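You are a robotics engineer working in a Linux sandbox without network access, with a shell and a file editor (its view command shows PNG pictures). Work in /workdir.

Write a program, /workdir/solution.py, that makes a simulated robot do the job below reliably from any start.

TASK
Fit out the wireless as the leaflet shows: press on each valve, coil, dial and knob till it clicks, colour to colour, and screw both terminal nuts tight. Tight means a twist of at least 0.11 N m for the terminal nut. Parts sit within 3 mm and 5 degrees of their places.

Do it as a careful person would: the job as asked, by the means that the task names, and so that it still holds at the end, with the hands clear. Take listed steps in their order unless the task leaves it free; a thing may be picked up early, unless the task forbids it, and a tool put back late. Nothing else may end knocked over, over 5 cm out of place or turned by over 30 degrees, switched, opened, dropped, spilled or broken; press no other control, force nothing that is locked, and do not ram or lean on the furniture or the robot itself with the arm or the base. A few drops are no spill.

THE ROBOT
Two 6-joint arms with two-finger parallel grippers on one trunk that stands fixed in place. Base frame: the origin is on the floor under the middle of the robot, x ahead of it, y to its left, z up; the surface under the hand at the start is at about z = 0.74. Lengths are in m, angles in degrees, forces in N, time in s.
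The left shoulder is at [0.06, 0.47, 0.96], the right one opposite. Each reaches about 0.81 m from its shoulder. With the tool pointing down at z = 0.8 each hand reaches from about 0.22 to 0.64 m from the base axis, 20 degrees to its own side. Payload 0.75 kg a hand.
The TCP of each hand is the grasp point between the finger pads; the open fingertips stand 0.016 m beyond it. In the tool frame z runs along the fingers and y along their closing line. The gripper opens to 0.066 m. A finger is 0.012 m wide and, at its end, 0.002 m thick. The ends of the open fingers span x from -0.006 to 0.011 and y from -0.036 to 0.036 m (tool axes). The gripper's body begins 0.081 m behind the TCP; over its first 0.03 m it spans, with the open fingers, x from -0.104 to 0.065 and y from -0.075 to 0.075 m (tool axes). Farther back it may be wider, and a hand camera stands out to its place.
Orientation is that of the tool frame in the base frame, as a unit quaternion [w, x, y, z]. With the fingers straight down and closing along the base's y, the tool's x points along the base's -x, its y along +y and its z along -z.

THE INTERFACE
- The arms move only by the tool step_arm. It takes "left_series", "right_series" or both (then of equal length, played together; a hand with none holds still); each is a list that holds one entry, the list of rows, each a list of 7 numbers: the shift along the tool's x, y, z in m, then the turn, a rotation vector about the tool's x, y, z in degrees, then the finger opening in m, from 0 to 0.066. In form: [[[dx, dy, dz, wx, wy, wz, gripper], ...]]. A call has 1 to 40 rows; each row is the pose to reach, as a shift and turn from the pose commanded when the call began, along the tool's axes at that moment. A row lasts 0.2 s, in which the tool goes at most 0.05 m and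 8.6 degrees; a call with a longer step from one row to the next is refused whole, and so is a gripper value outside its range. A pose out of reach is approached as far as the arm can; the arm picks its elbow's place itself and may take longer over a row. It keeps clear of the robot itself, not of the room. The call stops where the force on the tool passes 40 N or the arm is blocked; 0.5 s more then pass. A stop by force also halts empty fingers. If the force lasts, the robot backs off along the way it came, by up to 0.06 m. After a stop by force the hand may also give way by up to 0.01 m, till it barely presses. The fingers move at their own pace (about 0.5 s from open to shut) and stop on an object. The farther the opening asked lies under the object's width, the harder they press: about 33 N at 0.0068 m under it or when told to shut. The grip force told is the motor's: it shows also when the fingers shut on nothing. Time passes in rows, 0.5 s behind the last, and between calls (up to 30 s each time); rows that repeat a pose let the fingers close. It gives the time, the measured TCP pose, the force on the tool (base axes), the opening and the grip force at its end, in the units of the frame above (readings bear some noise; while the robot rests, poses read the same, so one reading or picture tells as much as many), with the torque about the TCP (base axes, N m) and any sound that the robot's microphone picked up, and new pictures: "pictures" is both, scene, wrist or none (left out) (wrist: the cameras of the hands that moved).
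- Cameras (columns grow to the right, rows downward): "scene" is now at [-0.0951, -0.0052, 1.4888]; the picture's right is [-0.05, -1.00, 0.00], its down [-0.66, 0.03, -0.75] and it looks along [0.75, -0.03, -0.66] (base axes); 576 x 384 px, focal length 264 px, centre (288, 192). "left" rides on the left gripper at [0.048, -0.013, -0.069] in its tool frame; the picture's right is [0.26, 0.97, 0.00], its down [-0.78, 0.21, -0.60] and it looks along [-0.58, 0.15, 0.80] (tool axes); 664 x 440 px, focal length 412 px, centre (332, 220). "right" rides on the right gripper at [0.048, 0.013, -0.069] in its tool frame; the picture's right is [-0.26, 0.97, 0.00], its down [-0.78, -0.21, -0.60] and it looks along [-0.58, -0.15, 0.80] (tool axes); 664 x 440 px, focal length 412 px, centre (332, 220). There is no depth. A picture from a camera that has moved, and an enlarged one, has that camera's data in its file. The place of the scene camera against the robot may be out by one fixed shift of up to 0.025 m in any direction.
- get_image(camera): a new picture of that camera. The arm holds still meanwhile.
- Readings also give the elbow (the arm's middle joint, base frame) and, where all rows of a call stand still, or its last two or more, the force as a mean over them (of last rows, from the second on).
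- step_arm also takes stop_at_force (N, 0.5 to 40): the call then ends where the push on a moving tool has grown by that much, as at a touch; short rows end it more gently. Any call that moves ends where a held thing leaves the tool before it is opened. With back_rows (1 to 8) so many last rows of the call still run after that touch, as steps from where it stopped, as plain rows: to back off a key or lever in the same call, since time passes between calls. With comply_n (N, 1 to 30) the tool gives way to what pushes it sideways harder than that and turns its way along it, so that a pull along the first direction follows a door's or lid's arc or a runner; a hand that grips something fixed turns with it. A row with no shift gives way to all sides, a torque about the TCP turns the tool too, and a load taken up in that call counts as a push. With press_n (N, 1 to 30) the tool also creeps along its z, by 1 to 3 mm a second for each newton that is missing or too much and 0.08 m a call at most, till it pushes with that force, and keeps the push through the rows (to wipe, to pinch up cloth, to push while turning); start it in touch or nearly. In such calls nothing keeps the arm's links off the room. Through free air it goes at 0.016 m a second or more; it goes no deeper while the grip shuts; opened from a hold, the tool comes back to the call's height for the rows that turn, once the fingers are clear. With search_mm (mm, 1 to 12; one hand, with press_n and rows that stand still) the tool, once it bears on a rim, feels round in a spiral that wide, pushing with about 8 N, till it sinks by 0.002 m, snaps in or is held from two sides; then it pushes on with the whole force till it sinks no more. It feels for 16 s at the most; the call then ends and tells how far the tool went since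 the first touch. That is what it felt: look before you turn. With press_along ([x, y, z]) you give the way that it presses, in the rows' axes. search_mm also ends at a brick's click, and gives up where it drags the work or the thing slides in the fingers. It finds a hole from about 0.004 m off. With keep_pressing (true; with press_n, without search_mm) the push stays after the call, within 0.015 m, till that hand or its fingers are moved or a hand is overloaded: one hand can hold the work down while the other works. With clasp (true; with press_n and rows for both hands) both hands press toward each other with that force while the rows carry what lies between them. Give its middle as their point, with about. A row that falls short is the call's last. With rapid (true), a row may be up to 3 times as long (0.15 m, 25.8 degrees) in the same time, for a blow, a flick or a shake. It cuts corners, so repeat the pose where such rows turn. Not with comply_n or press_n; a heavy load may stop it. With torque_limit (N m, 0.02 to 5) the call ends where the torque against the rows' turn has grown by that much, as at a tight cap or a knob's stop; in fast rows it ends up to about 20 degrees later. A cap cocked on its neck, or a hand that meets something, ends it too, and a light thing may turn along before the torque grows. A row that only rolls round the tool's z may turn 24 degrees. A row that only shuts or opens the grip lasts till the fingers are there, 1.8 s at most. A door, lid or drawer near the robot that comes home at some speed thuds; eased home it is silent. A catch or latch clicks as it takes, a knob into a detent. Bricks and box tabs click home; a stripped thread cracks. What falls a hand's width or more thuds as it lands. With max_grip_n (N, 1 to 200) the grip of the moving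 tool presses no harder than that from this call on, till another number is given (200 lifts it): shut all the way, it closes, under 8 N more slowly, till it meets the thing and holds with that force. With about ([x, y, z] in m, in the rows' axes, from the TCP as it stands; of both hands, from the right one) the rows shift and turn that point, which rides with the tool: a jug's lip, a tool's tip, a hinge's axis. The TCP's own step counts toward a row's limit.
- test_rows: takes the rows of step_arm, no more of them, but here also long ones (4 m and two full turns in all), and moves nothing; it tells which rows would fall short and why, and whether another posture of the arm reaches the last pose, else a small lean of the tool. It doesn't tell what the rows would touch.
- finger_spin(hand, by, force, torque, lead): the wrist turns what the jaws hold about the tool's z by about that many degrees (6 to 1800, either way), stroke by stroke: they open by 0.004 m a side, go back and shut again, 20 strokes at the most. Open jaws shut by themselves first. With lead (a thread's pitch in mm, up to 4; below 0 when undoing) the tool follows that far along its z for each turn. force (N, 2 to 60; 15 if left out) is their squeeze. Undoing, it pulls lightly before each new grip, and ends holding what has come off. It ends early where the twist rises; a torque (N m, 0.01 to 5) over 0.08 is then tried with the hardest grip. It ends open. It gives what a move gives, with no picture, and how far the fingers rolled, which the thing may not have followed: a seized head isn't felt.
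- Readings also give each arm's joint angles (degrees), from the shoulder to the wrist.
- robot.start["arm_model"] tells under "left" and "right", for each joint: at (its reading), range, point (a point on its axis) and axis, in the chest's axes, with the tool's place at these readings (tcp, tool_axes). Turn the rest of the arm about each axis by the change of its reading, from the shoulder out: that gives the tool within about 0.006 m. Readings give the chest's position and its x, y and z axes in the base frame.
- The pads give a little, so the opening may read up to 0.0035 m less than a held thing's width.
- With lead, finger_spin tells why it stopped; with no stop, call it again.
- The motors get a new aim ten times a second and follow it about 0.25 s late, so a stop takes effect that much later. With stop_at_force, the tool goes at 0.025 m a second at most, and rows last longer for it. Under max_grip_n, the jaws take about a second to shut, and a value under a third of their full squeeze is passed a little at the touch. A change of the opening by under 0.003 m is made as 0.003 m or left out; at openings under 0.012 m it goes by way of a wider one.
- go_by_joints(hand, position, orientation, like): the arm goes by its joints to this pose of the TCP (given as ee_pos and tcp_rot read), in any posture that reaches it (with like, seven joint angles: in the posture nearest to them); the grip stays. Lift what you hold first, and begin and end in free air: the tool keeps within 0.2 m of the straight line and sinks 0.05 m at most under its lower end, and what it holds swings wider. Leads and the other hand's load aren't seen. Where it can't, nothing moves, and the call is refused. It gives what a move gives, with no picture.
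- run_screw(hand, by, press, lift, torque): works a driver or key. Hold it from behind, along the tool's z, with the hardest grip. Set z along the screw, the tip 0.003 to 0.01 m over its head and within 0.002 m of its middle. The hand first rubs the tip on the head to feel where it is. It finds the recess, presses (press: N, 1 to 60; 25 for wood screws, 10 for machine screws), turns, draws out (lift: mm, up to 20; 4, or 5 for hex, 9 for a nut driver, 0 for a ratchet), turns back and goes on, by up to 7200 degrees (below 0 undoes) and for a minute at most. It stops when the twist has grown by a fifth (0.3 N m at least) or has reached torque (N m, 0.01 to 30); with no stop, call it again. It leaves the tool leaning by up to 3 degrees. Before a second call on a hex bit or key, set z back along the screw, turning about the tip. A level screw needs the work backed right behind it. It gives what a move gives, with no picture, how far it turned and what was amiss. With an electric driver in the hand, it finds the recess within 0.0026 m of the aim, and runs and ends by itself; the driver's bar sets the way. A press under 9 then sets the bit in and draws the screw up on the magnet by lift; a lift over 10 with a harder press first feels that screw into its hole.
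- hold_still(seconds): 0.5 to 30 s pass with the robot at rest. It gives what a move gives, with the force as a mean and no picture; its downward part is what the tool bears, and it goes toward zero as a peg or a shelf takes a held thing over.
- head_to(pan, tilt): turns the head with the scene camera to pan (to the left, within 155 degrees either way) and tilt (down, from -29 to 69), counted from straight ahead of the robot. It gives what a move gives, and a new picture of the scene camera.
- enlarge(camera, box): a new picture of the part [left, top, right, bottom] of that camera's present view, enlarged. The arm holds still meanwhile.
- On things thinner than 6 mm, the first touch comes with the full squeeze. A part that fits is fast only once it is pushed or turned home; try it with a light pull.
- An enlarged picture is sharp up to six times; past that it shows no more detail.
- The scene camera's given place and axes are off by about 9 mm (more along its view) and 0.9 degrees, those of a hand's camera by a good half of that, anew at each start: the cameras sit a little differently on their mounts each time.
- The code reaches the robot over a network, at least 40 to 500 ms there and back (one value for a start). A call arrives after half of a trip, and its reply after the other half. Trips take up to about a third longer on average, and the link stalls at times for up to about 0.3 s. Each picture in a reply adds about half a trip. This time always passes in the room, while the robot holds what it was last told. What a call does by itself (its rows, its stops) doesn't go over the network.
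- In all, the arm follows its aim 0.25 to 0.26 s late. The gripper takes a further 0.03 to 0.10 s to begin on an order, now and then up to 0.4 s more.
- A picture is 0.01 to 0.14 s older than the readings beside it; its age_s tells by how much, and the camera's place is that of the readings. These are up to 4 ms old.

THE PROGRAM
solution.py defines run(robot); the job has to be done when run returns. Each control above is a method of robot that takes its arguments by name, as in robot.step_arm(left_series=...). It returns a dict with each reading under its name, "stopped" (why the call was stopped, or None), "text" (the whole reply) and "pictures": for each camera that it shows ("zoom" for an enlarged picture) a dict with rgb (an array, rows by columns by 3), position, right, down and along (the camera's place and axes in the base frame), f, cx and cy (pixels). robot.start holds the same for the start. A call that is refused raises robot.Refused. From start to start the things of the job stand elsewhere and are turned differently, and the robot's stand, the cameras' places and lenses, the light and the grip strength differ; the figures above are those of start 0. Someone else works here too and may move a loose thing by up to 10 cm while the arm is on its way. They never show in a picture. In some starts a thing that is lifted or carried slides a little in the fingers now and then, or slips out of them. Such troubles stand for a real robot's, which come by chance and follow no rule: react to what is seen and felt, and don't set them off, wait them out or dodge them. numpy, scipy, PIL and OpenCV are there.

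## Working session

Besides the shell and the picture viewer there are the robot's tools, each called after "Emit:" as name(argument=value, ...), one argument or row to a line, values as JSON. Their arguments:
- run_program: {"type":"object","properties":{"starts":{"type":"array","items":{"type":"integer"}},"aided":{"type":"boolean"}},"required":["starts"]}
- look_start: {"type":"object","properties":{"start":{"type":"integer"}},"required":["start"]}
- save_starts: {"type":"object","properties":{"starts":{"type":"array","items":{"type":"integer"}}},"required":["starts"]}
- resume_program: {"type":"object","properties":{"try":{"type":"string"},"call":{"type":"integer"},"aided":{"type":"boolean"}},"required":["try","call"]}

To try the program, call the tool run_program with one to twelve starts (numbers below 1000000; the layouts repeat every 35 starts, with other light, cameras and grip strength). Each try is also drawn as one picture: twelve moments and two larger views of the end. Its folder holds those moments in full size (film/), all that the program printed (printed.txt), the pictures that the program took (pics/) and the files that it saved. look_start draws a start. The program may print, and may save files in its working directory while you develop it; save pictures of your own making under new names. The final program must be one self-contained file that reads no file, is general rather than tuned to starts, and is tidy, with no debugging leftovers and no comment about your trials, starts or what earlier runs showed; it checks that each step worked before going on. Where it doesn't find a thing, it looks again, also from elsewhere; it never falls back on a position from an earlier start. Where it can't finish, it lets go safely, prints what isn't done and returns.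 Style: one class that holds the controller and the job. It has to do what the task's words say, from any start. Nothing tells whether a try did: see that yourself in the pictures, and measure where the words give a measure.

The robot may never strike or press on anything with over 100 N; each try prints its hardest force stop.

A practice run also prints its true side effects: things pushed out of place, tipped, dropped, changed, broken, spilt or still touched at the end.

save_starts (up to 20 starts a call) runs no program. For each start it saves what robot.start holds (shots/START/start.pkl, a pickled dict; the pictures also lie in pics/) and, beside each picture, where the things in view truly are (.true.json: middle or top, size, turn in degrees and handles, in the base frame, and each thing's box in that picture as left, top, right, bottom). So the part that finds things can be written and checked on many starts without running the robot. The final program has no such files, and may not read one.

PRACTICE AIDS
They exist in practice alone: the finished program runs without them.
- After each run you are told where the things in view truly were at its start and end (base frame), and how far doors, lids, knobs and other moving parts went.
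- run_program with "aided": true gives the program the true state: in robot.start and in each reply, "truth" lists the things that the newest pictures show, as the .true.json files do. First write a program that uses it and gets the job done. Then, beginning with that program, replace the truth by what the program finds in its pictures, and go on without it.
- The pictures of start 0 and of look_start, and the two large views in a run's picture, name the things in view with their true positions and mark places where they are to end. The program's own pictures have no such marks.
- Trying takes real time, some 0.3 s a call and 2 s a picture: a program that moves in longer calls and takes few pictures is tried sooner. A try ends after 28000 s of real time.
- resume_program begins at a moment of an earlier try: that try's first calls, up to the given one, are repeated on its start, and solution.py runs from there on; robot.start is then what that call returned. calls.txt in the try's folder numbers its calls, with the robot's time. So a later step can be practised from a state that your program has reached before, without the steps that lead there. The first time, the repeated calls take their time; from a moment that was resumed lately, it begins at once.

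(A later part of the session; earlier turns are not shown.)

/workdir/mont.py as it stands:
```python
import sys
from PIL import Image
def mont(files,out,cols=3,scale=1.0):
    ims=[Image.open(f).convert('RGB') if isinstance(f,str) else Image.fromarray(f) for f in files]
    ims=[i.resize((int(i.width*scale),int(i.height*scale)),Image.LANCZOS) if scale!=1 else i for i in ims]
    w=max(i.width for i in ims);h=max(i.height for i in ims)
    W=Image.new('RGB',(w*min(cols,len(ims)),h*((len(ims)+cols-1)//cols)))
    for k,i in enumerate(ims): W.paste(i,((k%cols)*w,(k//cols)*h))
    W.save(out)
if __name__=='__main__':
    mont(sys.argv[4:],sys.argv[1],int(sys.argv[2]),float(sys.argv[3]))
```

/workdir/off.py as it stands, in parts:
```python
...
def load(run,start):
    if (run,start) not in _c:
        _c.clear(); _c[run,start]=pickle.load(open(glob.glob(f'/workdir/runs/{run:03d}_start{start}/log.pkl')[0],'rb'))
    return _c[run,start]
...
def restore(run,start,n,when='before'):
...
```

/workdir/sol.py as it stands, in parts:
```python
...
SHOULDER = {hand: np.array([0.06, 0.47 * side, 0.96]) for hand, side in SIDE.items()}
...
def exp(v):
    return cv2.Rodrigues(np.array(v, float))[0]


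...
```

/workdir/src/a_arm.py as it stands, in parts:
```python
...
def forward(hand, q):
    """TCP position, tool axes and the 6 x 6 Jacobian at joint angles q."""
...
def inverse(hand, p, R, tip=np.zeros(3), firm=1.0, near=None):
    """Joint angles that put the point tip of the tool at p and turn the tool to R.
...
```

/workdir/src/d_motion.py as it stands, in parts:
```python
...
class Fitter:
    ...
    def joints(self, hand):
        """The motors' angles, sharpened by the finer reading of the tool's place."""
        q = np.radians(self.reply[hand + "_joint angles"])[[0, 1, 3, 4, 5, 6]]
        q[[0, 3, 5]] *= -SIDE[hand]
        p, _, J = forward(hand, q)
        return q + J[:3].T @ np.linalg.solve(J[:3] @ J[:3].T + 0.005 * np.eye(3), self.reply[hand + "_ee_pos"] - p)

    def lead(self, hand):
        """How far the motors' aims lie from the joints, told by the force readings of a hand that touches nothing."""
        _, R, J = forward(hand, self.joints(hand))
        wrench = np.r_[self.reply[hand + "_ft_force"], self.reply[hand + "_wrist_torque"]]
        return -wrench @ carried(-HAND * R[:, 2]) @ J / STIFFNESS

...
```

```bash
cd /workdir; cat src/h_job.py src/z_run.py; cat dev2.py; cat off.py; cat tr.sh; cat q2.py
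```

```text
    # ------------------------------------------------------------ handling the parts

    def bring(self, goal, height=0.0):
        """The posture that has the held part that high over where goal stands."""
        (_, t, R), near = self.in_hand(), self.posture(self.holder)
        if np.linalg.norm(self.carrying().t - goal.t) > 0.05:
            return inverse(self.holder, goal.t + height * UP, goal.R @ R.T, t)
        return inverse(self.holder, goal.t + height * UP, goal.R @ R.T, t, 1.0 if goal.kind.flat else 0.02, near)

    def take(self, grasp):
        """Pick a part up as planned; gives where it is to go."""
        _, hand, part, lean, heading, goal = grasp
        part = self.inspect(hand, part, heading)
        place = next((place for place in PLACES if np.linalg.norm(self.on_panel(place).t - goal.t) < 0.012), None)
        _, _, _, lean, heading, goal = self.transfer(hand, part, self.grips(hand, part, part, True), goal, self.grips(hand, goal, place))
        kind, (p, R) = part.kind, self.grip_pose(part, lean, heading)
        self.opening[hand] = min(WIDEST, kind.width + 0.016)
        self.travel(hand, inverse(hand, p + (kind.pillars[0][2] / 1000 - kind.grip + 0.025) * UP, R))
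        self.loose = [other for other in self.loose if other is not part]
        self.move(hand, inverse(hand, p + 0.013 * UP, R, near=self.posture(hand)), step=0.006)
        for height in (0.005, 0.0):
            agree, seen = settle(self.view(hand, self.picture(hand)), part, 3, 5) or (0, None)
            if agree > 0.5:
                part = seen
            self.nudge(hand, PINCH, self.grip_pose(part, lean, heading)[0] + R @ PINCH + height * UP)
        self.set_fingers(hand, 0.0)
        if abs(self.width(hand) - kind.width) > 0.006:
            raise RuntimeError(f"the {kind.name} is not in the fingers")
        p, R = self.pose(hand)
        upright = R.T @ turn(2, heading - np.pi / 2 * kind.flat)
        pinch = R.T @ (part.t + kind.grip * UP - p) * [1, 0, 1]
        self.holder, self.held = hand, Part(kind, pinch - kind.grip * upright[:, 2], upright)
        self.state[IN_HAND] = 0
        self.loosen()
        self.move(hand, shifted(hand, self.posture(hand), p + 0.02 * UP), step=0.006)
        self.check_grip()
        self.see_held(hand, self.picture(hand))
        return goal

    def loosen(self):
        """Allow for the part having shifted and pivoted between the pads."""
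        lever = carried(self.in_hand().t - PINCH)
        self.forget(IN_HAND, lever @ spread([2.5, 0.5, 2.5], [1, 4, 1]) @ lever.T)

    def check_grip(self):
        if self.width(self.holder) < self.held.kind.width - 0.008:
            name, self.holder = self.held.kind.name, None
            raise RuntimeError(f"the {name} has slipped out")

    def let_go(self):
        """Open the fingers round the held part; gives it as it stands."""
        hand, part = self.holder, self.carrying()
        self.ease(hand)
        self.set_fingers(hand, part.kind.width + 0.009)
        self.holder = None
        return part

    def set_down(self, goal):
        """Stand the held part on the table."""
        hand = self.holder
        self.travel(hand, self.bring(goal, 0.015))
        self.loosen()
        self.see_held(hand, self.picture(hand))
        self.move(hand, self.bring(goal, 0.008), step=0.004)
        for height in (0.003, -0.002):
            self.nudge(hand, self.in_hand().t, goal.t + height * UP, touch=height < 0)
        kind, t, R = self.let_go()
        self.loose.append(Part(kind, np.r_[t[:2], TABLE], turn(2, azimuth(R[:, 0]))))
        self.park(hand)

    def watch(self, place):
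        """Bring the free hand to where its camera sees a place from beside the hand that works there."""
        hand, target, pillars = OTHER[self.holder], self.on_panel(place, 0.012).t, self.pillars(place)
        p, R = self.pose(self.holder)
        busy = p + hand_points(self.holder, self.width(self.holder)) @ R.T
        busy, own, options = np.vstack([busy, busy - 0.02 * UP]), hand_points(hand, WIDEST), []
        for distance, lean, swing in lattice([0.2, 0.25, 0.3], [0.25, 0.5], np.radians(np.arange(-75, 76, 15))):
            at, axes = self.viewpoint(hand, target, distance, lean, azimuth(target - SHOULDER[hand]) + swing)
            points, sight = at + own @ axes.T, np.linspace(target, at + axes @ MOUNT[hand][0], 16)[2:]
            gaps = np.array([cdist(points, busy).min() - 0.03, self.clearance(points, pillars) - 0.02,
                             cdist(sight, busy).min() - 0.005, self.clearance(sight, pillars)])
            cost = (np.maximum(0, 0.02 - gaps) ** 2).sum() / 0.005**2 + 3 * np.cos(azimuth(axes[:, 1]) - azimuth(R[:, 1])) ** 2
            if gaps[:2].min() > 0 and stretch(hand, at, axes) < 0.59:
                options.append((cost + 20 * distance + swing**2 + seed(hand, at, axes)[3] ** 2, at, axes))
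        if not options:
            raise RuntimeError("there is no room for the other hand to watch")
        self.opening[hand] = WIDEST
        self.travel(hand, inverse(hand, *min(options, key=lambda option: option[0])[1:]))

    def look(self, goal):
        """Look at the held part and the wireless with both hands; gives the part's offset from its goal."""
        self.check_grip()
        seen = []
        for camera in (self.holder, OTHER[self.holder]):
            picture = self.picture(camera, None if camera == self.holder else self.carrying().t + 0.01 * UP, 1.8)
            seen.append([self.see_held(camera, picture), self.see_wireless(camera, picture)])
        if not all(any(fits) for fits in zip(*seen)):
            raise RuntimeError(f"the {goal.kind.name} and its place are not both to be seen")
        return self.carrying().t - self.on_panel(goal).t

    def set_in(self, place, heading):
        """Lower the held part onto its place, till it is seen to have gone on."""
        hand, kind = self.holder, place.kind

        def goal():
            part = self.on_panel(place, kind.meets)
            return part if kind.flat else part._replace(R=heading)

        def lower(height, aside):
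            self.nudge(hand, self.in_hand().t, goal().t + aside + height * UP, touch=height < 0.001)
            return self.carrying().t - goal().t - aside

        self.travel(hand, self.bring(goal(), 0.026))
        self.watch(place)
        self.loosen()
        self.look(place)
        for attempt in range(9):
            aside = turn(2, 2.4 * attempt)[:, 0] * 0.0005 * max(0, attempt - 2)
            self.move(hand, self.bring(goal(), 0.019), self.bring(goal(), 0.012), step=0.004)
            lower(min(0.008, (self.carrying().t - goal().t)[2] - 0.002), aside)
            off = self.look(place) - kind.meets * UP - aside
            for _ in range(4):
                if off[2] < 0.001 or off[2] < 0.0045 and np.linalg.norm(off[:2]) < 0.0006:
                    break
                off = lower(min(0.0035, off[2] - 0.001), aside)
            for height in (-0.0025, -0.0065):
                lower(height, aside)
            if self.look(place)[2] < kind.meets - 0.0028:
                return
        raise RuntimeError(f"the {kind.name} does not go onto its place")

    def press(self):
        """Press the held part down till it clicks."""
        hand, clicks = self.holder, self.clicks
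        for _ in range(12):
            reply = self.push(hand, self.carrying().t, 3.0)
            if self.clicks > clicks or reply["stopped"] or reply[hand + "_ft_force"][2] > 35:
                break
        return self.clicks > clicks

    def fit(self, place):
        """Fetch a part for a place and put it on."""
        for _ in range(3):
            goal = self.take(self.plan(place))
            if goal.t[2] > TABLE + 0.02:
                break
            self.set_down(goal)
        else:
            raise RuntimeError(f"the {place.kind.name} cannot be brought to its place")
        hand, clicks = self.holder, self.clicks
        self.set_in(place, goal.R)
        if place.kind is not NUT and self.clicks == clicks and not self.press():
            raise RuntimeError(f"the {place.kind.name} did not click")
        self.let_go()
        self.fitted.append(place)
        self.park(OTHER[hand])
        self.park(hand)

    def grip_nut(self, hand, place, tip, angle):
        """Roll the open hand to an angle and shut it on the nut that sits on a post, with the point tip on the nut's axis."""
        self.set_fingers(hand, 0.04)
        self.roll(hand, angle - self.aim[hand][5])
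        for _ in range(3):
            self.see_wireless(hand, self.picture(hand))
            (p, R), target = self.pose(hand), self.on_panel(place, 0.015).t
            if np.linalg.norm((p + R @ tip - target) * [1, 1, 0.5]) < 0.0012:
                break
            self.nudge(hand, tip, target)
        self.set_fingers(hand, 0.0)

    def run_down(self, hand):
        """Turn a gripped nut stroke by stroke, till it bites or the fingers lose their hold."""
        for _ in range(12):
            if self.width(hand) < NUT.width - 0.002 or self.roll(hand, STROKE, torque_limit=0.08)["stopped"]:
                break
            self.set_fingers(hand, 0.04)
            self.roll(hand, -STROKE)
            self.set_fingers(hand, 0.0)

    def tighten(self, hand):
        """Turn a gripped nut on in small steps; gives the greatest twist that was read, which includes the wrist's friction."""
        twist = 0.0
        while twist < TIGHT and self.aim[hand][5] < 0.5 and self.width(hand) > NUT.width - 0.002:
            twist = max(twist, -np.dot(self.roll(hand, 0.05)[hand + "_wrist_torque"], self.pose(hand)[1][:, 2]))
        return twist

    def screw(self, place):
        """Turn the nut that sits on a post down till it is tight."""
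        nut, tip = self.on_panel(place, 0.015).t, PINCH * [0, 0, 1]
        hand = min(SIDE, key=lambda hand: np.linalg.norm(nut - SHOULDER[hand]))
        upright = (tool_axes(azimuth(nut - SHOULDER[hand]), lean) for lean in np.arange(0, 0.6, 0.01))
        R = next(R for R in upright if stretch(hand, nut - R @ tip, R) < 0.592)
        self.opening[hand] = 0.044
        self.travel(hand, inverse(hand, nut + 0.035 * UP, R, tip))
        self.see_wireless(hand, self.picture(hand))
        self.move(hand, inverse(hand, self.on_panel(place, 0.023).t, R, tip), step=0.004)
        for _ in range(5):
            self.grip_nut(hand, place, tip, -STROKE / 2)
            self.run_down(hand)
            self.grip_nut(hand, place, PINCH, -0.25)
            if self.tighten(hand) > 0.8 * TIGHT:
                self.tight.append(place)
                break
        self.set_fingers(hand, 0.044)
        self.park(hand)

    # ------------------------------------------------------------ the job

    def recover(self, views):
        """Put down what is held, take both hands away, and find everything anew."""
        if self.holder and self.width(self.holder) > self.held.kind.width - 0.008:
            self.park(OTHER[self.holder])
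            spots = [self.transfer(self.holder, spot, *[self.grips(self.holder, spot)] * 2) for spot in []]
        self.survey(views)

    def prepare(self):
        for hand in SIDE:
            self.park(hand)
            self.see_fingers(hand)
        self.find_wireless()
        for hand in SIDE:
            self.calibrate(hand)
        self.survey()

def run(robot):
    Fitter(robot).run()
import pickle,time,atexit,cv2,traceback
import sol
from sol import *
np.set_printoptions(precision=1,suppress=True,linewidth=200)
D=np.radians
class Dev(Fitter):
    """logs everything; detail goes to trace.txt, only say() is printed"""
    def __init__(s,robot):
        s.log=[]; s.n=0; s.truth=robot.start.get('truth') or []; s.tr=open('trace.txt','w')
        super().__init__(robot)
        atexit.register(s.save)
    def save(s): pickle.dump(s.log,open('log.pkl','wb')); s.tr.flush()
    def snapshot(s):
        k=lambda p:(p.kind.name,*p[1:])
        return dict(state=s.state.copy(),doubt=s.doubt.astype(np.float64).copy(),mount=dict(s.mount),aim=dict(s.aim),astray={h:v.copy() for h,v in s.astray.items()},opening=dict(s.opening),last_seen=dict(s.last_seen),holder=s.holder,held=s.held and k(s.held),loose=[k(p) for p in s.loose],fitted=[PLACES.index(p) for p in s.fitted],tight=[PLACES.index(p) for p in s.tight],head=s.head and (s.head.t,s.head.R,s.head.f))
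    def note(s,*a): print(s.n,*a,file=s.tr)
    def say(s,*a): print(s.n,*a); s.note(*a)
    def call(s,name,**k):
        before=s.snapshot()
        r=super().call(name,**k); s.n+=1
        if r.get('truth'): s.truth=r['truth']
        by=[f.name for f in traceback.extract_stack()[:-1] if f.filename.endswith('sol.py')]
        e={a:b for a,b in r.items() if a!='pictures'}; e.update(n=s.n,name=name,args=k,before=before,by=by)
        e['cams']={c:dict(p,rgb=cv2.imencode('.jpg',p['rgb'],[cv2.IMWRITE_JPEG_QUALITY,96,cv2.IMWRITE_JPEG_SAMPLING_FACTOR,cv2.IMWRITE_JPEG_SAMPLING_FACTOR_444])[1]) for c,p in (r.get('pictures') or {}).items()}
        s.log.append(e)
        if name=='step_arm':
            h='left' if 'left_series' in k else 'right'; x=''
            if s.holder==h:
                c=s.carrying(); pl=min(PLACES,key=lambda p:np.linalg.norm(s.on_panel(p).t-c.t)); d=(c.t-s.on_panel(pl).t)*1000
                if np.linalg.norm(d)<45: x='off %s tilt %.1f'%(d,np.degrees(np.arccos(min(1,c.R[2,2]))))
            s.note(h[0],'.'.join(b for b in by if b not in('run','fit','send','call','play')),len(k[h+'_series'][0]),'F',np.array(r[h+'_ft_force']),'Tz',r[h+'_wrist_torque'][2],'w',r[h+'_gripper_width'],x,r.get('heard') or '')
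        if r.get('stopped'): (s.note if 'screw' in by else s.say)('STOP',by[-4:-1],r['stopped'][:100])
        if r.get('heard') and r['heard']!='snap': s.say('heard',r['heard'])
        return r
    def see_wireless(s,c,p):
        f=super().see_wireless(c,p); s.fitnote('  W',c,f); return f
    def see_held(s,c,p):
        f=super().see_held(c,p); s.fitnote('  H',c,f); return f
    def fitnote(s,tag,c,f): s.note(tag,c,*(('%.2f/%d'%(f.agree,f.count),f.shift[:3]*1000,np.degrees(f.shift[3:])) if f else ('NONE',)))
    def look(s,place):
        d=super().look(place); k=s.thing(place.kind.name,s.carrying().t); w=s.thing('wireless'); x=''
        if k and w: x='true %s tilt %s'%((np.r_[k['centre'][:2],k['foot_top_z'][0]]-np.r_[w['centre'][:2],TABLE])*1000-turn(2,D(w['yaw']))@[*place.at,PANEL],k['tilt'])
        s.note('LOOK',d*1000,'tilt %.1f'%np.degrees(np.arccos(min(1,s.carrying().R[2,2]))),x); return d
    def plan(s,place):
        g=super().plan(place); s.note('PLAN',PLACES.index(place),place.kind.name,g.hand,'lean %.0f cost %.0f'%(np.degrees(g.lean),g.cost),g.part.t*1000,g.goal.t*1000); return g
    def thing(s,name,near=None):
        c=[t for t in s.truth if name in t['name']]
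        if near is not None: c.sort(key=lambda t:np.linalg.norm(np.array(t['centre'])[:2]-np.array(near)[:2]))
        return c[0] if c else None
    def resume(s,run,start,n):
        import glob
        L=pickle.load(open(glob.glob(f'/workdir/runs/{run:03d}_start{start}*/log.pkl')[0],'rb')); L={e['n']:e for e in L}; b=L[n+1]['before']
        K={p.kind.name:p.kind for p in PLACES}; P=lambda p:Part(K[p[0]],*p[1:])
        for k in ('state','doubt','mount','aim','astray','opening','last_seen','holder'): setattr(s,k,b[k])
        s.held=b['held'] and P(b['held']); s.loose=[P(p) for p in b['loose']]; s.fitted=[PLACES[i] for i in b['fitted']]; s.tight=[PLACES[i] for i in b['tight']]
        s.head=b['head'] and View(None,*b['head'],0,{}); s.n=n
        s.reply=[e for k,e in L.items() if k<=n and 'left_ee_pos' in e][-1]
        s.robot.start['pictures']=pickle.load(open(f'/workdir/shots/{start%35}/start.pkl','rb'))['pictures']
        return s
import pickle,glob,cv2,time
from sol import *
import sol
from mont import mont
np.set_printoptions(precision=1,suppress=True,linewidth=200)
KINDS={p.kind.name:p.kind for p in PLACES}
_c={}
def load(run,start):
    if (run,start) not in _c:
        _c.clear(); _c[run,start]=pickle.load(open(glob.glob(f'/workdir/runs/{run:03d}_start{start}/log.pkl')[0],'rb'))
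    return _c[run,start]
def pic(e):
    (c,p),=list(e['cams'].items())[:1]
    return dict(p,rgb=cv2.imdecode(p['rgb'],1))
def cam(e): return e['args'].get('camera') or list(e['cams'])[0]
class R0: pass
def restore(run,start,n,when='before'):
    L=load(run,start); r=R0()
    r.start=dict([e for e in L[:n] if 'left_ee_pos' in e][-1],pictures=pickle.load(open(f'/workdir/shots/{start%35}/start.pkl','rb'))['pictures'])
    f=Fitter(r); s=L[n-1][when]
    for k in ('state','doubt','mount','aim','astray','opening','last_seen','holder'): setattr(f,k,pickle.loads(pickle.dumps(s[k])))
    P=lambda p:Part(KINDS[p[0]],*p[1:])
    f.held=s['held'] and P(s['held']); f.loose=[P(p) for p in s['loose']]; f.fitted=[PLACES[i] for i in s['fitted']]
    if s.get('head'): f.head=View(None,*s['head'][:2],s['head'][-1],0,{})
    return f
def truth(run,start,n=10**6):
    T={}
    for e in load(run,start)[:n]:
        if e.get('truth'): T=e['truth']
    return T
def kind_of(t):
    for k in KINDS:
        if k in t['name']: return KINDS[k]
def draw(view,outline,t,R,s=1,crop=None,col=(0,255,255),im=None):
    if im is None: im=cv2.resize((255*(np.nan_to_num(view.rgb).clip(0,255)/255)**0.75).astype(np.uint8),None,fx=s,fy=s,interpolation=cv2.INTER_CUBIC)
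    px=edges_in(view,outline,t,R)[1]
    for u in px: cv2.circle(im,tuple(int(a) for a in np.round(((u+.5)*s-.5)*8)),7,col,-1,cv2.LINE_AA,3)
    if crop:
        c=(project(view,t) if not len(px) else (px.min(0)+px.max(0))/2)*s; im=cv2.getRectSubPix(im,(crop,crop),(float(round(c[0])),float(round(c[1]))))
    return im
#!/bin/sh
# tr.sh run start from to [all]
f=$(ls -d runs/$(printf %03d $1)_start$2*/ | head -1)trace.txt
awk -v a=$3 -v b=$4 '$1>=a && $1<=b' $f | { if [ -z "$5" ]; then grep -v "^[0-9]*   [HW] "; else cat; fi; } | cut -c1-170 | sed 's/set_in\.//; s/screw\./s./; s/travel.move/tm/; s/set_fingers/fing/; s/lower.nudge/ln/; s/  */ /g; s/\[ /[/g'
from off import *
import sys
np.set_printoptions(precision=2,suppress=True,linewidth=220,formatter={'float':lambda v:'%5.2f'%v})
run,start,a,b=map(int,sys.argv[1:5]); h=sys.argv[5] if len(sys.argv)>5 else 'left'
L=load(run,start); f=restore(run,start,a)
def Q(e): f.reply=e; return f.joints(h)
prev=[e for e in L[:a-1] if 'left_ee_pos' in e][-1]
for e,n in zip(L[a-1:b],L[a:b+1]):
    if e['name']!='step_arm' or h+'_series' not in e['args']: continue
    q0,q1=Q(prev),Q(e); A0,A1=e['before']['aim'][h],n['before']['aim'][h]; lo,hi=friction(h,q0); lead=A1-q0+e['before']['astray'][h]
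    D=np.degrees; k=[0,1,2,4]
    print(e['n'],[b for b in e['by'] if b not in ('play','send','call')][-1][:5],len(e['args'][h+'_series'][0]),'dA',D(A1-A0)[k],'pred',D(lead-np.clip(lead,lo,hi))[k],'dq',D(q1-q0)[k],'A-q',D(A1-q1)[k],np.array(e[h+'_ft_force']).round(0).astype(int))
    prev=e
```

```bash
cd /workdir; ./tr.sh 26 2 36 175 all
```

```text
37 l take.nudge 3 F [1.5 -2.8 4.2] Tz 0.08 w 0.0409 
38 l take.fing 3 F [-0.4 0.2 4. ] Tz -0.11 w 0.0246 
39 l take.move 4 F [6.6 -5.2 -10.9] Tz 0.1 w 0.0246 
40 H left 0.67/80 [0.4 -1.1 -0.2] [-1.5 -0. -0. ]
41 l tm 14 F [-10.4 15.2 0.4] Tz -0.05 w 0.0246 off [-1.3 2.7 35.7] tilt 1.2 
42 r watch.tm 10 F [-4.7 -6.9 1. ] Tz -0.1 w 0.066 
43 H left 0.73/80 [0.2 -0.2 -0. ] [-0.5 -0.1 0. ]
43 W left 0.73/184 [-1.2 -1.4 0.3] [-0.2 -0. -0.1]
44 H right NONE
44 W right 0.73/329 [0.2 -0. -0. ] [-0. -0.1 0.1]
44 LOOK [0.5 2.6 35.2] tilt 1.0 true [0.7 2.7 34. ] tilt 2
45 l move 4 F [1.5 -1.3 3.1] Tz -0.02 w 0.0246 off [0.4 1.3 24. ] tilt 0.4 
46 l ln 3 F [-1.5 3.2 3.7] Tz 0.05 w 0.0246 off [-1.1 1. 17.7] tilt 0.6 
47 H left 0.76/80 [-0.1 0.2 0.1] [-0. 0.1 0. ]
47 W left 0.71/145 [-0.3 -0.3 0.3] [-0. 0.1 -0. ]
48 H right 0.72/22 [0.1 0.3 0.1] [3.8 -1.2 -0.1]
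48 W right 0.72/334 [0.5 0.3 -0.5] [-0.1 -0. 0. ]
48 LOOK [-1. 1.6 17.6] tilt 3.7 true [-0.3 0.7 16. ] tilt 1
49 l ln 3 F [-10.7 15.2 1.9] Tz 0.02 w 0.0246 off [-0.7 0.4 13.3] tilt 4.0 
50 l ln 3 F [-9.1 12.6 3.6] Tz -0.02 w 0.0246 off [-0. 0.4 10.6] tilt 4.2 
51 H left 0.75/80 [-0. -0. -0.1] [-2.8 -0.2 -0.1]
51 W left 0.74/130 [-0.1 -0.4 -0.4] [-0. -0. 0.1]
52 H right 0.77/21 [0.1 0.2 0. ] [2.8 -0.4 0. ]
52 W right 0.72/317 [0. -0.5 -0.4] [-0.1 0. 0. ]
52 LOOK [0.1 0.7 10.9] tilt 3.4 true [0.7 -0.3 10. ] tilt 0
53 l let_go.ease 3 F [-4.8 5.4 2.9] Tz 0.0 w 0.0246 off [0.1 0.6 10.9] tilt 3.4 
54 l let_go.fing 3 F [-8.8 12. -0.3] Tz 0.07 w 0.0345 off [0.3 1.3 11. ] tilt 3.7 
55 r park.tm 10 F [-7.9 -1.7 -3.8] Tz 0.02 w 0.066 
56 l park.tm 19 F [1.8 -0.7 -5.8] Tz 0.01 w 0.0345 
56 fitted terminal nut
57 r s.tm 13 F [-12. -12.9 -0.4] Tz 0.04 w 0.0439 
58 W right 0.80/166 [-0.4 -0.5 -0.2] [-0.2 0. -0.1]
59 r s.move 6 F [1.3 0.4 3.9] Tz -0.02 w 0.0439 
60 r s.grip_nut.fing 3 F [-0.2 -0.5 3.3] Tz 0.0 w 0.04 
61 r s.grip_nut.roll 6 F [4.9 4.4 2.3] Tz 0.04 w 0.04 
62 W right NONE
63 r s.grip_nut.nudge 2 F [-13.2 -13.2 0.3] Tz 0.01 w 0.04 
64 W right NONE
65 r s.grip_nut.nudge 2 F [-12.2 -13.5 0.2] Tz 0.04 w 0.04 
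66 W right NONE
67 r s.grip_nut.fing 3 F [-11.7 -11.7 1.6] Tz 0.04 w 0.0242 
68 r s.run_down.roll 12 F [-10.9 -10.5 0.2] Tz -0.02 w 0.0242 
69 r s.run_down.fing 3 F [-6.2 -7. 0.3] Tz 0.0 w 0.04 
70 r s.run_down.roll 12 F [-10. -11.7 1. ] Tz 0.0 w 0.04 
71 r s.run_down.fing 3 F [-0.2 -0.4 4.4] Tz 0.02 w 0.0242 
72 r s.run_down.roll 12 F [-5. -5.9 1.8] Tz 0.01 w 0.0242 
73 r s.run_down.fing 3 F [-1.1 -1.2 1.5] Tz 0.0 w 0.04 
74 r s.run_down.roll 12 F [1.4 0.9 1.7] Tz -0.04 w 0.04 
75 r s.run_down.fing 3 F [-6.8 -7.6 0.5] Tz 0.02 w 0.0237 
76 r s.run_down.roll 12 F [-4.1 -4. 0.5] Tz 0.03 w 0.0228 
77 r s.run_down.fing 3 F [-6.8 -8. -1. ] Tz -0.02 w 0.0398 
78 r s.run_down.roll 12 F [0.4 -0.6 -0.3] Tz 0.05 w 0.0398 
79 r s.run_down.fing 3 F [-0.9 -2.4 0.7] Tz -0.02 w 0.0228 
80 r s.grip_nut.fing 3 F [5.1 5.4 -0.2] Tz -0.02 w 0.0398 
81 r s.grip_nut.roll 6 F [-4.5 -4.7 -0.2] Tz 0.01 w 0.0398 
82 W right 0.81/32 [-0.6 0.5 0.2] [0. 0.2 0.1]
83 r s.grip_nut.nudge 3 F [-10.9 -12.5 -1.5] Tz 0.02 w 0.0398 
84 W right 0.83/44 [-0.1 -0.5 -0.2] [-0.2 0.1 -0.2]
85 r s.grip_nut.fing 3 F [-7.6 -9.5 -0.1] Tz 0.02 w 0.0244 
86 r s.tighten.roll 1 F [-11.2 -13.1 -0.3] Tz 0.1 w 0.0244 
87 r s.tighten.roll 1 F [-11.6 -12.2 -0.6] Tz 0.07 w 0.0244 
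88 r s.tighten.roll 1 F [-11.2 -12.7 0.2] Tz 0.06 w 0.0244 
89 r s.tighten.roll 1 F [-11.4 -13.2 -0.2] Tz 0.04 w 0.0244 
90 r s.tighten.roll 1 F [-10.4 -12.2 -0.7] Tz 0.03 w 0.0244 
91 r s.tighten.roll 1 F [-11.2 -13.6 0.4] Tz 0.06 w 0.0244 
92 r s.tighten.roll 1 F [-11. -12.6 -1. ] Tz 0.0 w 0.0244 
93 r s.tighten.roll 1 F [-11.9 -12.9 0.1] Tz 0.03 w 0.0244 
94 r s.tighten.roll 1 F [-11.3 -12.8 0.1] Tz 0.05 w 0.0244 
95 r s.tighten.roll 1 F [-11.1 -13.3 0.1] Tz 0.06 w 0.0244 
96 r s.tighten.roll 1 F [-9.6 -12.4 0.5] Tz 0.03 w 0.0244 
97 r s.tighten.roll 1 F [-12.3 -13.9 -0.2] Tz 0.06 w 0.0244 
98 r s.tighten.roll 1 F [-12.4 -14.3 -0.3] Tz 0.04 w 0.0244 
99 r s.tighten.roll 1 F [2.3 1.2 2.2] Tz 0.05 w 0.0244 
100 r s.tighten.roll 1 F [-12.1 -15.4 -0.3] Tz 0.05 w 0.0244 
101 r s.grip_nut.fing 3 F [-9.1 -9.5 -0.2] Tz 0.02 w 0.0403 
102 r s.grip_nut.roll 8 F [1.8 1.9 1.6] Tz -0.01 w 0.0403 
103 W right NONE
104 r s.grip_nut.nudge 5 F [12.6 14.2 -5.3] Tz -0.01 w 0.0403 
105 W right NONE
106 r s.grip_nut.nudge 3 F [14.2 14.7 -4.9] Tz 0.0 w 0.0403 
107 W right NONE
108 r s.grip_nut.fing 3 F [16.2 16.1 0.8] Tz 0.0 w 0.0246 
109 r s.run_down.roll 12 F [5. 4.5 -5.1] Tz 0.02 w 0.0242 
110 r s.run_down.fing 3 F [5.1 5.3 -4.8] Tz 0.04 w 0.0403 
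111 r s.run_down.roll 12 F [4.7 5.4 -3.9] Tz -0.01 w 0.0403 
112 r s.run_down.fing 3 F [-1. -0.4 -0.9] Tz -0.04 w 0.0244 
113 r s.run_down.roll 12 F [8.6 7.2 -0.1] Tz 0.06 w 0.0244 
114 r s.run_down.fing 3 F [-0.6 -2.4 -5. ] Tz 0.03 w 0.0403 
115 r s.run_down.roll 12 F [7.4 7.5 -3.3] Tz 0.01 w 0.0403 
116 r s.run_down.fing 3 F [10.5 11.2 -0.2] Tz 0.02 w 0.0244 
117 r s.run_down.roll 12 F [6.9 6.7 1.2] Tz 0.05 w 0.0244 
118 r s.run_down.fing 3 F [4.2 4.7 -2.9] Tz 0.05 w 0.0403 
119 r s.run_down.roll 12 F [1.5 1.2 -2.6] Tz -0.02 w 0.0403 
120 r s.run_down.fing 3 F [-0.8 -0.2 -0.6] Tz -0.02 w 0.0244 
121 r s.run_down.roll 12 F [6.3 6. -0.2] Tz 0.05 w 0.0244 
122 r s.run_down.fing 3 F [-1.2 -0.6 -3. ] Tz 0.02 w 0.0403 
123 r s.run_down.roll 12 F [-3.7 -3.4 -2.4] Tz 0.0 w 0.0403 
124 r s.run_down.fing 3 F [6.4 7. -0.9] Tz 0.0 w 0.0244 
125 r s.run_down.roll 12 F [-4.7 -4.9 -0.1] Tz 0.03 w 0.0248 
125 STOP ['screw', 'run_down', 'roll'] stopped in row 12 (right hand): the torque grew by the amount asked; the commanded pose is now the m
126 r s.grip_nut.fing 3 F [4. 3.7 -0.6] Tz 0.0 w 0.0398 
127 r s.grip_nut.roll 6 F [-0.1 1.3 0. ] Tz -0.03 w 0.0398 
128 W right 0.82/44 [-0.9 -1. -0.4] [-0.1 0.2 -0.3]
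129 r s.grip_nut.nudge 3 F [-12.4 -14.2 1.3] Tz 0.0 w 0.0398 
130 W right 0.85/45 [-0.2 0.3 0.1] [0. 0. 0.2]
131 r s.grip_nut.nudge 3 F [-1.2 -1.7 2.9] Tz -0.01 w 0.0398 
132 W right 0.82/44 [-0.5 -0.3 -0.2] [-0. 0.1 0. ]
133 r s.grip_nut.fing 3 F [-6.5 -6.7 1.4] Tz 0.01 w 0.0246 
134 r s.tighten.roll 1 F [-1.6 -1.4 2. ] Tz 0.12 w 0.0246 
135 r s.tighten.roll 1 F [-2.6 -3.2 1.5] Tz 0.13 w 0.0246 
136 r s.tighten.roll 1 F [-9.3 -9.8 1.1] Tz 0.17 w 0.0246 
137 r s.tighten.roll 1 F [-10.4 -11.5 1.7] Tz 0.06 w 0.0244 
138 r s.tighten.roll 1 F [4.3 5. 4.9] Tz 0.18 w 0.0244 
139 r s.tighten.roll 1 F [-2.8 -3.3 2.7] Tz 0.19 w 0.0244 
140 r s.tighten.roll 1 F [-3.2 -4.1 2.4] Tz 0.24 w 0.0244 
141 r s.tighten.roll 1 F [-3.2 -3.9 3.3] Tz 0.23 w 0.0244 
142 r s.tighten.roll 1 F [-3.3 -5.7 1.3] Tz 0.16 w 0.0244 
143 r s.tighten.roll 1 F [-10.2 -12.3 0.8] Tz 0.27 w 0.0244 
144 r s.tighten.roll 1 F [6.1 3.8 3.7] Tz 0.3 w 0.0244 
145 r s.fing 3 F [5.1 3.9 0.5] Tz -0.02 w 0.0444 
146 r s.park.tm 15 F [8.3 2.7 1.7] Tz 0.0 w 0.0444 
146 tight True
146 PLAN 1 terminal nut left lean 48 cost 4 [467.1 364.6 739.7] [424.8 -149.3 800. ]
147 l take.inspect.tm 7 F [-7.2 3.1 2.4] Tz -0.07 w 0.0345 
149 l take.tm 9 F [-7.5 1. 5.7] Tz -0.01 w 0.0405 
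150 l take.move 3 F [-4.1 2. 6.2] Tz -0.06 w 0.0405 
152 l take.nudge 4 F [-3.2 2.4 6.1] Tz -0.08 w 0.0405 
154 l take.nudge 3 F [-5.3 0.4 6.3] Tz 0.09 w 0.0405 
155 l take.fing 3 F [-5.6 0.5 7. ] Tz 0.09 w 0.0244 
156 l take.move 4 F [6.5 -0.5 -10.7] Tz -0.13 w 0.0244 
157 H left 0.75/80 [0.9 -0.4 -0.1] [-0.7 -0.8 -0. ]
158 l tm 20 F [-10. 14.9 2. ] Tz 0.05 w 0.0244 
159 l tm 2 F [-11.2 16.4 2. ] Tz 0.0 w 0.0244 off [-3.6 4.4 23.7] tilt 2.0 
160 r watch.tm 11 F [1.5 -0.3 4.5] Tz 0.13 w 0.066 
161 H left 0.72/80 [-0.1 0.2 0. ] [-0.1 -0.1 -0. ]
161 W left 0.74/110 [-0.5 -1.8 0.7] [-0.1 -0. -0.1]
162 H right 0.53/80 [17.7 -25.2 -12.4] [-6.9 1.8 -2.9]
162 W right NONE
162 LOOK [0.4 0.8 21.4] tilt 2.8 true [-1.1 3.5 22. ] tilt 3
163 l move 7 F [-1.1 2.4 3.8] Tz 0.06 w 0.0244 off [-2.4 3.3 17.8] tilt 1.4 
164 l ln 3 F [-10.5 18. 2.7] Tz 0.06 w 0.0244 off [0.1 -0.2 16.4] tilt 1.5 
165 H left 0.73/80 [-0.2 0.5 0.1] [-0.3 -1.8 -0.1]
165 W left 0.74/104 [-0. -1. -1.1] [-0.5 -0.1 0.2]
166 H right NONE
166 W right NONE
166 LOOK [-1.8 3.6 17.7] tilt 3.0 true [-2.1 2.5 16. ] tilt 4
167 l ln 3 F [-11.4 18.4 3.1] Tz 0.05 w 0.0244 off [-0.4 0.4 13. ] tilt 3.3 
168 l ln 3 F [-14.9 23.7 4.5] Tz -0.04 w 0.0246 off [0.2 0.7 10.8] tilt 3.0 
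169 H left 0.74/80 [-0.2 -0.2 -0.1] [-2.3 0.5 -0. ]
169 W left 0.70/75 [-0.1 -0.5 -0.1] [-0. -0.1 -0. ]
170 H right 0.58/20 [0.6 -0.3 0.2] [1.3 2.6 -0.2]
170 W right NONE
170 LOOK [0.9 0.2 10.7] tilt 1.3 true [-0.1 -0.5 10. ] tilt 0
171 l let_go.ease 3 F [7.8 -12.4 2.1] Tz -0.06 w 0.0246 off [0.9 0.2 10.6] tilt 1.4 
172 l let_go.fing 3 F [0.2 -0.8 -0.6] Tz 0.05 w 0.0345 off [0.9 0.3 10.7] tilt 1.4 
173 r park.tm 13 F [-7.6 -1.3 -4.3] Tz 0.03 w 0.066 
174 l park.tm 20 F [8.5 -3.5 0.5] Tz -0.02 w 0.0345 
175 l park.tm 2 F [0.7 0.1 -6.3] Tz 0.04 w 0.0345 
175 fitted terminal nut
```

```bash
cd /workdir; python q2.py 26 2 36 70 left; python q2.py 26 2 140 175 right;  python q2.py 26 2 140 175 left
```

```text
37 nudge 3 dA [ 0.67  1.03 -0.02 -1.00] pred [ 0.31  1.08  0.00 -1.03] dq [ 0.31  1.13  0.09 -1.10] A-q [ 0.22  0.34  0.55 -0.39] [ 2 -3  4]
38 set_f 3 dA [ 0.00  0.00  0.00  0.00] pred [ 0.00  0.00  0.00  0.00] dq [ 0.23  0.14  0.11 -0.61] A-q [-0.01  0.20  0.44  0.21] [0 0 4]
39 move 4 dA [-0.19 -5.47  0.47  4.10] pred [-0.02 -4.51  0.25  4.25] dq [-0.16 -4.32  0.47  4.00] A-q [-0.04 -0.95  0.44  0.31] [  7  -5 -11]
41 move 14 dA [-22.83 29.30 -79.81 51.99] pred [-22.57 28.12 -78.82 51.94] dq [-22.78 28.12 -78.87 52.51] A-q [-0.10  0.23 -0.50 -0.21] [-10  15   0]
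45 move 4 dA [-0.20  1.16  1.20 -1.85] pred [-0.07  0.98  0.25 -1.44] dq [-0.13  1.11  0.32 -1.89] A-q [-0.16  0.28  0.37 -0.17] [ 2 -1  3]
46 nudge 3 dA [-0.23  0.49 -0.02 -0.48] pred [-0.12  0.26  0.00 -0.45] dq [-0.13  0.53  0.18 -0.52] A-q [-0.26  0.24  0.18 -0.13] [-2  3  4]
49 nudge 3 dA [-0.04  0.93 -1.83  0.90] pred [-0.04  0.82 -1.06  0.45] dq [-0.07  0.83 -0.88  0.40] A-q [-0.23  0.33 -0.76  0.37] [-11  15   2]
50 nudge 3 dA [ 0.09  0.48 -0.21 -0.26] pred [ 0.00  0.47 -0.39  0.00] dq [ 0.04  0.48 -0.48  0.24] A-q [-0.18  0.33 -0.50 -0.13] [-9 13  4]
53 ease 3 dA [ 0.18 -0.65  0.47  0.13] pred [ 0.00  0.00  0.00  0.00] dq [ 0.03  0.03 -0.06  0.02] A-q [-0.03 -0.34  0.03 -0.02] [-5  5  3]
54 set_f 3 dA [ 0.00  0.00  0.00  0.00] pred [ 0.00  0.00  0.00  0.00] dq [ 0.00  0.00 -0.11  0.29] A-q [-0.03 -0.35  0.13 -0.32] [-9 12  0]
56 move 19 dA [44.97 -67.48 58.33 34.89] pred [44.80 -66.22 58.16 34.25] dq [45.44 -67.43 59.45 33.95] A-q [-0.51 -0.39 -0.99  0.63] [ 2 -1 -6]
140 roll 1 dA [ 0.00  0.00  0.00  0.00] pred [ 0.00  0.00  0.00  0.00] dq [-0.07 -0.00 -0.00 -0.00] A-q [ 0.39  0.32  0.22 -0.29] [-3 -4  2]
141 roll 1 dA [ 0.00  0.00  0.00  0.00] pred [ 0.00  0.00  0.00  0.00] dq [-0.08  0.01 -0.02 -0.02] A-q [ 0.48  0.31  0.23 -0.27] [-3 -4  3]
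142 roll 1 dA [ 0.00  0.00  0.00  0.00] pred [ 0.07  0.00  0.00  0.00] dq [ 0.01 -0.11  0.23 -0.27] A-q [ 0.47  0.42  0.01 -0.00] [-3 -6  1]
143 roll 1 dA [ 0.00  0.00  0.00  0.00] pred [ 0.06  0.02  0.00  0.08] dq [ 0.01 -0.01  0.01  0.02] A-q [ 0.45  0.43 -0.00 -0.02] [-10 -12   1]
144 roll 1 dA [ 0.00  0.00  0.00  0.00] pred [ 0.05  0.03  0.00  0.07] dq [-0.04  0.01 -0.00 -0.01] A-q [ 0.50  0.42 -0.00 -0.01] [6 4 4]
145 set_f 3 dA [ 0.00  0.00  0.00  0.00] pred [ 0.09  0.02  0.00  0.07] dq [-0.01 -0.00  0.01  0.01] A-q [ 0.50  0.43 -0.01 -0.02] [5 4 0]
146 move 15 dA [-36.08 -67.47 63.06 -5.21] pred [-35.59 -65.83 62.16 -4.67] dq [-36.75 -65.99 62.12 -5.70] A-q [ 1.17 -1.06  0.94  0.46] [8 3 2]
160 move 11 dA [18.69  0.54 26.72 -41.43] pred [18.35  0.00 26.80 -40.93] dq [18.46 -0.84 27.14 -40.21] A-q [ 1.40  0.32  0.51 -0.76] [2 0 4]
173 move 13 dA [-20.51  0.79 -26.27 30.50] pred [-20.28  0.67 -25.42 30.04] dq [-19.54  1.18 -25.63 29.49] A-q [ 0.43 -0.07 -0.13  0.25] [-8 -1 -4]
147 move 7 dA [-7.10 29.18  9.92 -41.66] pred [-6.93 28.77  9.65 -41.59] dq [-7.26 28.87  9.95 -41.05] A-q [-0.42  0.37 -0.39 -0.35] [-7  3  2]
149 move 9 dA [ 3.48 12.63  8.98 -57.98] pred [ 3.19 12.59  8.02 -57.88] dq [ 2.95 12.78  8.98 -58.24] A-q [ 0.10  0.22 -0.39 -0.09] [-8  1  6]
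150 move 3 dA [-0.35  3.49 -0.52 -2.87] pred [-0.06  3.41 -0.66 -2.79] dq [-0.03  3.39 -0.67 -2.59] A-q [-0.22  0.32 -0.24 -0.36] [-4  2  6]
152 nudge 4 dA [-0.31  1.73  0.20 -1.93] pred [-0.20  1.70  0.00 -1.88] dq [-0.43  1.77 -0.01 -1.89] A-q [-0.11  0.28 -0.03 -0.41] [-3  2  6]
154 nudge 3 dA [ 0.49  0.90 -0.46 -0.44] pred [ 0.18  0.88 -0.23 -0.43] dq [ 0.11  0.76 -0.18 -0.50] A-q [ 0.27  0.42 -0.31 -0.34] [-5  0  6]
155 set_f 3 dA [ 0.00  0.00  0.00  0.00] pred [ 0.00  0.05 -0.02  0.00] dq [ 0.19  0.14 -0.08 -0.11] A-q [ 0.08  0.28 -0.23 -0.23] [-6  0  7]
156 move 4 dA [-0.12 -5.54  1.50  4.17] pred [ 0.00 -4.41  0.66  3.83] dq [-0.03 -4.28  0.81  3.81] A-q [-0.01 -0.99  0.46  0.13] [  6   0 -11]
158 move 20 dA [-43.86 24.02 -76.59 53.93] pred [-43.72 22.85 -75.67 53.91] dq [-43.83 22.96 -75.20 54.11] A-q [-0.04  0.07 -0.92 -0.05] [-10  15   2]
159 move 2 dA [-1.24  6.64 -10.22  4.24] pred [-1.14  6.27 -10.69  4.04] dq [-1.29  6.95 -10.92  4.58] A-q [ 0.00 -0.23 -0.23 -0.39] [-11  16   2]
163 move 7 dA [-0.34 -0.49  3.56 -3.55] pred [ 0.00  0.00  2.60 -3.52] dq [-0.29 -0.99  3.32 -3.59] A-q [-0.05  0.26  0.01 -0.35] [-1  2  4]
164 nudge 3 dA [ 0.04  1.41 -3.04  1.63] pred [ 0.00  1.33 -2.36  1.20] dq [ 0.01  1.30 -2.42  1.28] A-q [-0.02  0.37 -0.61 -0.00] [-10  18   3]
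167 nudge 3 dA [-0.24  1.38 -2.23  0.84] pred [-0.10  1.41 -2.16  0.75] dq [-0.12  1.51 -2.20  0.90] A-q [-0.14  0.24 -0.65 -0.07] [-11  18   3]
168 nudge 3 dA [ 0.03  0.53 -0.40 -0.13] pred [ 0.00  0.42 -0.37  0.00] dq [ 0.06  0.31 -0.27  0.12] A-q [-0.17  0.45 -0.77 -0.31] [-15  24   4]
171 ease 3 dA [ 0.17 -0.79  0.74  0.31] pred [ 0.00  0.00  0.00  0.00] dq [-0.02  0.05 -0.11  0.11] A-q [ 0.02 -0.39  0.08 -0.11] [  8 -12   2]
172 set_f 3 dA [ 0.00  0.00  0.00  0.00] pred [ 0.00  0.00  0.00  0.00] dq [ 0.00 -0.02  0.02  0.02] A-q [ 0.01 -0.37  0.06 -0.12] [ 0 -1 -1]
174 move 20 dA [39.04 -72.75 70.29 36.89] pred [38.81 -71.36 70.13 36.68] dq [39.02 -72.86 70.65 36.15] A-q [ 0.03 -0.26 -0.30  0.61] [ 8 -4  0]
175 move 2 dA [ 9.77 -2.52 -1.70  7.11] pred [ 9.56 -1.81 -1.32  7.63] dq [ 9.87 -2.50 -1.07  7.32] A-q [-0.07 -0.28 -0.93  0.40] [ 1  0 -6]
```

```bash
cd /workdir; cat > q7.py <<'EOF'
from off import *
import sys
np.set_printoptions(precision=2,suppress=True,linewidth=220,formatter={'float':lambda v:'%5.2f'%v})
D=np.degrees
rows=[]
for run,start in [(26,2)]:
    L=load(run,start); f=restore(run,start,5)
    for e,n in zip(L,L[1:]):
        if e['name']!='step_arm' or 'move' not in e['by'] or e['stopped']: continue
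        if n['name']=='step_arm' and n['by']==e['by'] and len(list(e['args'].values())[0][0])==20: continue
        h='left' if 'left_series' in e['args'] else 'right'
        f.reply=e; q=f.joints(h); A=n['before']['aim'][h]-n['before']['astray'][h]/3
        R=np.array(e['args'][h+'_series'][0]); 
        if len(R)<2: continue
        p0,R0,_=forward(h,e['before']['aim'][h])
        qs=[inverse(h,p0+R0@r[:3],R0@exp(np.radians(r[3:6])),near=A) for r in R[-2:]]
        d=D(qs[1]-qs[0]); reach=np.linalg.norm((forward(h,q)[0]-SHOULDER[h])[:2])
        rows.append((e['n'],h[0],reach,d,D(A-q),D(f.lead(h)),e['by'][-5] ))
for j in (1,2):
  print('joint',j)
  for sg in (1,-1):
    r=[x for x in rows if x[3][j]*sg>0.3]; r.sort(key=lambda x:x[2])
    for x in r[::2]: print(sg,x[0],x[1],'reach %.2f last %.1f A-q %.2f lead %.2f'%(x[2],x[3][j],x[4][j],x[5][j]),x[6])
EOF
python q7.py | head -120
```

```text
Traceback (most recent call last):
  File "/workdir/q7.py", line 18, in <module>
    rows.append((e['n'],h[0],reach,d,D(A-q),D(f.lead(h)),e['by'][-5] ))
                                                         ~~~~~~~^^^^
IndexError: list index out of range
```

```bash
cd /workdir; sed -i "s/e\['by'\]\[-5\] )/e['by'][-5:][0])/" q7.py; python q7.py | head -120
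```

```text
joint 1
1 160 r reach 0.29 last 1.4 A-q 0.37 lead 0.17 watch
1 1 l reach 0.29 last 1.1 A-q 0.30 lead 0.11 park
1 400 r reach 0.31 last 3.5 A-q 0.48 lead 0.32 inspect
1 173 r reach 0.32 last 0.9 A-q -0.19 lead 0.28 park
1 147 l reach 0.35 last 5.4 A-q 0.39 lead 0.31 inspect
1 371 r reach 0.37 last 1.2 A-q 0.28 lead 0.42 fit
1 402 r reach 0.38 last 2.5 A-q 0.36 lead 0.41 take
1 32 l reach 0.38 last 3.2 A-q 0.36 lead 0.37 take
1 438 r reach 0.40 last 2.2 A-q 0.39 lead 0.47 take
1 439 r reach 0.41 last 0.9 A-q 0.40 lead 0.49 fit
1 150 l reach 0.42 last 1.1 A-q 0.29 lead 0.40 fit
1 9 l reach 0.45 last 3.8 A-q 0.22 lead 0.34 calibrate
1 347 r reach 0.47 last 3.3 A-q 0.18 lead 0.43 watch
1 24 r reach 0.49 last 3.8 A-q 0.44 lead 0.39 calibrate
1 337 l reach 0.49 last 2.4 A-q 0.36 lead 0.49 take
1 338 l reach 0.50 last 0.9 A-q 0.34 lead 0.45 fit
1 380 l reach 0.52 last 3.3 A-q 0.69 lead 0.49 watch
1 447 r reach 0.53 last 4.4 A-q 0.50 lead 0.46 set_in
1 412 l reach 0.54 last 4.3 A-q 0.43 lead 0.50 watch
1 57 r reach 0.55 last 6.7 A-q 0.07 lead 0.50 screw
1 15 l reach 0.55 last 4.3 A-q 0.03 lead 0.54 calibrate
1 508 l reach 0.56 last 0.7 A-q 0.24 lead 0.68 fit
1 516 l reach 0.57 last 0.7 A-q 0.55 lead 0.49 set_in
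1 517 r reach 0.58 last 5.1 A-q 0.15 lead 0.60 watch
1 379 r reach 0.62 last 5.2 A-q 0.30 lead 0.67 set_in
1 41 l reach 0.66 last 5.3 A-q 0.14 lead 0.49 set_in
1 163 l reach 0.71 last 0.3 A-q 0.14 lead 0.63 fit
-1 503 r reach 0.29 last -2.0 A-q -0.36 lead -0.43 park
-1 175 l reach 0.29 last -1.0 A-q -0.20 lead -0.52 park
-1 471 r reach 0.29 last -3.7 A-q -0.25 lead -0.41 park
-1 17 l reach 0.29 last -3.1 A-q -0.39 lead -0.52 park
-1 367 l reach 0.29 last -2.4 A-q -0.10 lead -0.56 park
-1 398 l reach 0.29 last -1.9 A-q -0.32 lead -0.51 park
-1 4 r reach 0.29 last -0.9 A-q -0.66 lead -0.53 park
-1 56 l reach 0.29 last -1.5 A-q -0.33 lead -0.57 park
-1 334 r reach 0.30 last -3.4 A-q -1.87 lead -0.52 park
-1 409 r reach 0.38 last -0.9 A-q -1.10 lead -0.82 fit
-1 445 r reach 0.41 last -0.8 A-q -0.89 lead -0.88 fit
-1 156 l reach 0.42 last -1.1 A-q -1.07 lead -0.75 fit
-1 344 l reach 0.49 last -0.8 A-q -1.17 lead -0.86 fit
-1 514 l reach 0.56 last -0.5 A-q -1.52 lead -1.26 fit
joint 2
1 160 r reach 0.29 last 1.5 A-q 0.56 lead 0.37 watch
1 399 r reach 0.29 last 0.9 A-q -0.17 lead 0.48 park
1 471 r reach 0.29 last 1.0 A-q 0.15 lead 0.44 park
1 17 l reach 0.29 last 1.5 A-q 0.01 lead 0.48 park
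1 1 l reach 0.29 last 1.4 A-q -0.00 lead 0.38 park
1 398 l reach 0.29 last 0.4 A-q 0.07 lead 0.46 park
1 146 r reach 0.29 last 1.2 A-q 1.08 lead 0.50 park
1 368 r reach 0.30 last 1.5 A-q 0.66 lead 0.33 inspect
1 370 r reach 0.38 last 1.2 A-q 0.30 lead 0.00 take
1 438 r reach 0.40 last 1.3 A-q -0.12 lead -0.16 take
1 13 l reach 0.48 last 3.1 A-q 0.58 lead 0.38 calibrate
1 59 r reach 0.55 last 0.3 A-q 0.99 lead 0.32 screw
1 516 l reach 0.57 last 1.7 A-q 0.40 lead 0.36 set_in
1 159 l reach 0.71 last 1.2 A-q -0.12 lead -0.53 set_in
-1 175 l reach 0.29 last -0.7 A-q -1.05 lead -0.57 park
-1 55 r reach 0.29 last -3.2 A-q -0.59 lead -0.50 park
-1 470 l reach 0.29 last -1.1 A-q -0.90 lead -0.39 park
-1 173 r reach 0.32 last -2.3 A-q 0.01 lead -0.57 park
-1 147 l reach 0.35 last -1.2 A-q -0.34 lead -0.54 inspect
-1 33 l reach 0.39 last -0.5 A-q -0.18 lead -0.47 fit
-1 149 l reach 0.42 last -1.3 A-q -0.32 lead -0.65 take
-1 9 l reach 0.45 last -3.6 A-q -0.43 lead -0.53 calibrate
-1 347 r reach 0.47 last -2.4 A-q -0.42 lead -0.51 watch
-1 24 r reach 0.49 last -7.1 A-q -0.78 lead -0.58 calibrate
-1 337 l reach 0.49 last -0.5 A-q -0.06 lead 0.03 take
-1 176 r reach 0.51 last -6.5 A-q -0.42 lead -0.51 screw
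-1 447 r reach 0.53 last -7.7 A-q -0.95 lead -0.56 set_in
-1 57 r reach 0.55 last -10.1 A-q -0.24 lead -0.45 screw
-1 15 l reach 0.55 last -8.5 A-q 0.08 lead -0.35 calibrate
-1 448 l reach 0.58 last -5.8 A-q -0.74 lead -0.43 watch
-1 379 r reach 0.62 last -9.7 A-q -0.84 lead -0.40 set_in
-1 41 l reach 0.66 last -10.6 A-q -0.49 lead -0.53 set_in
```

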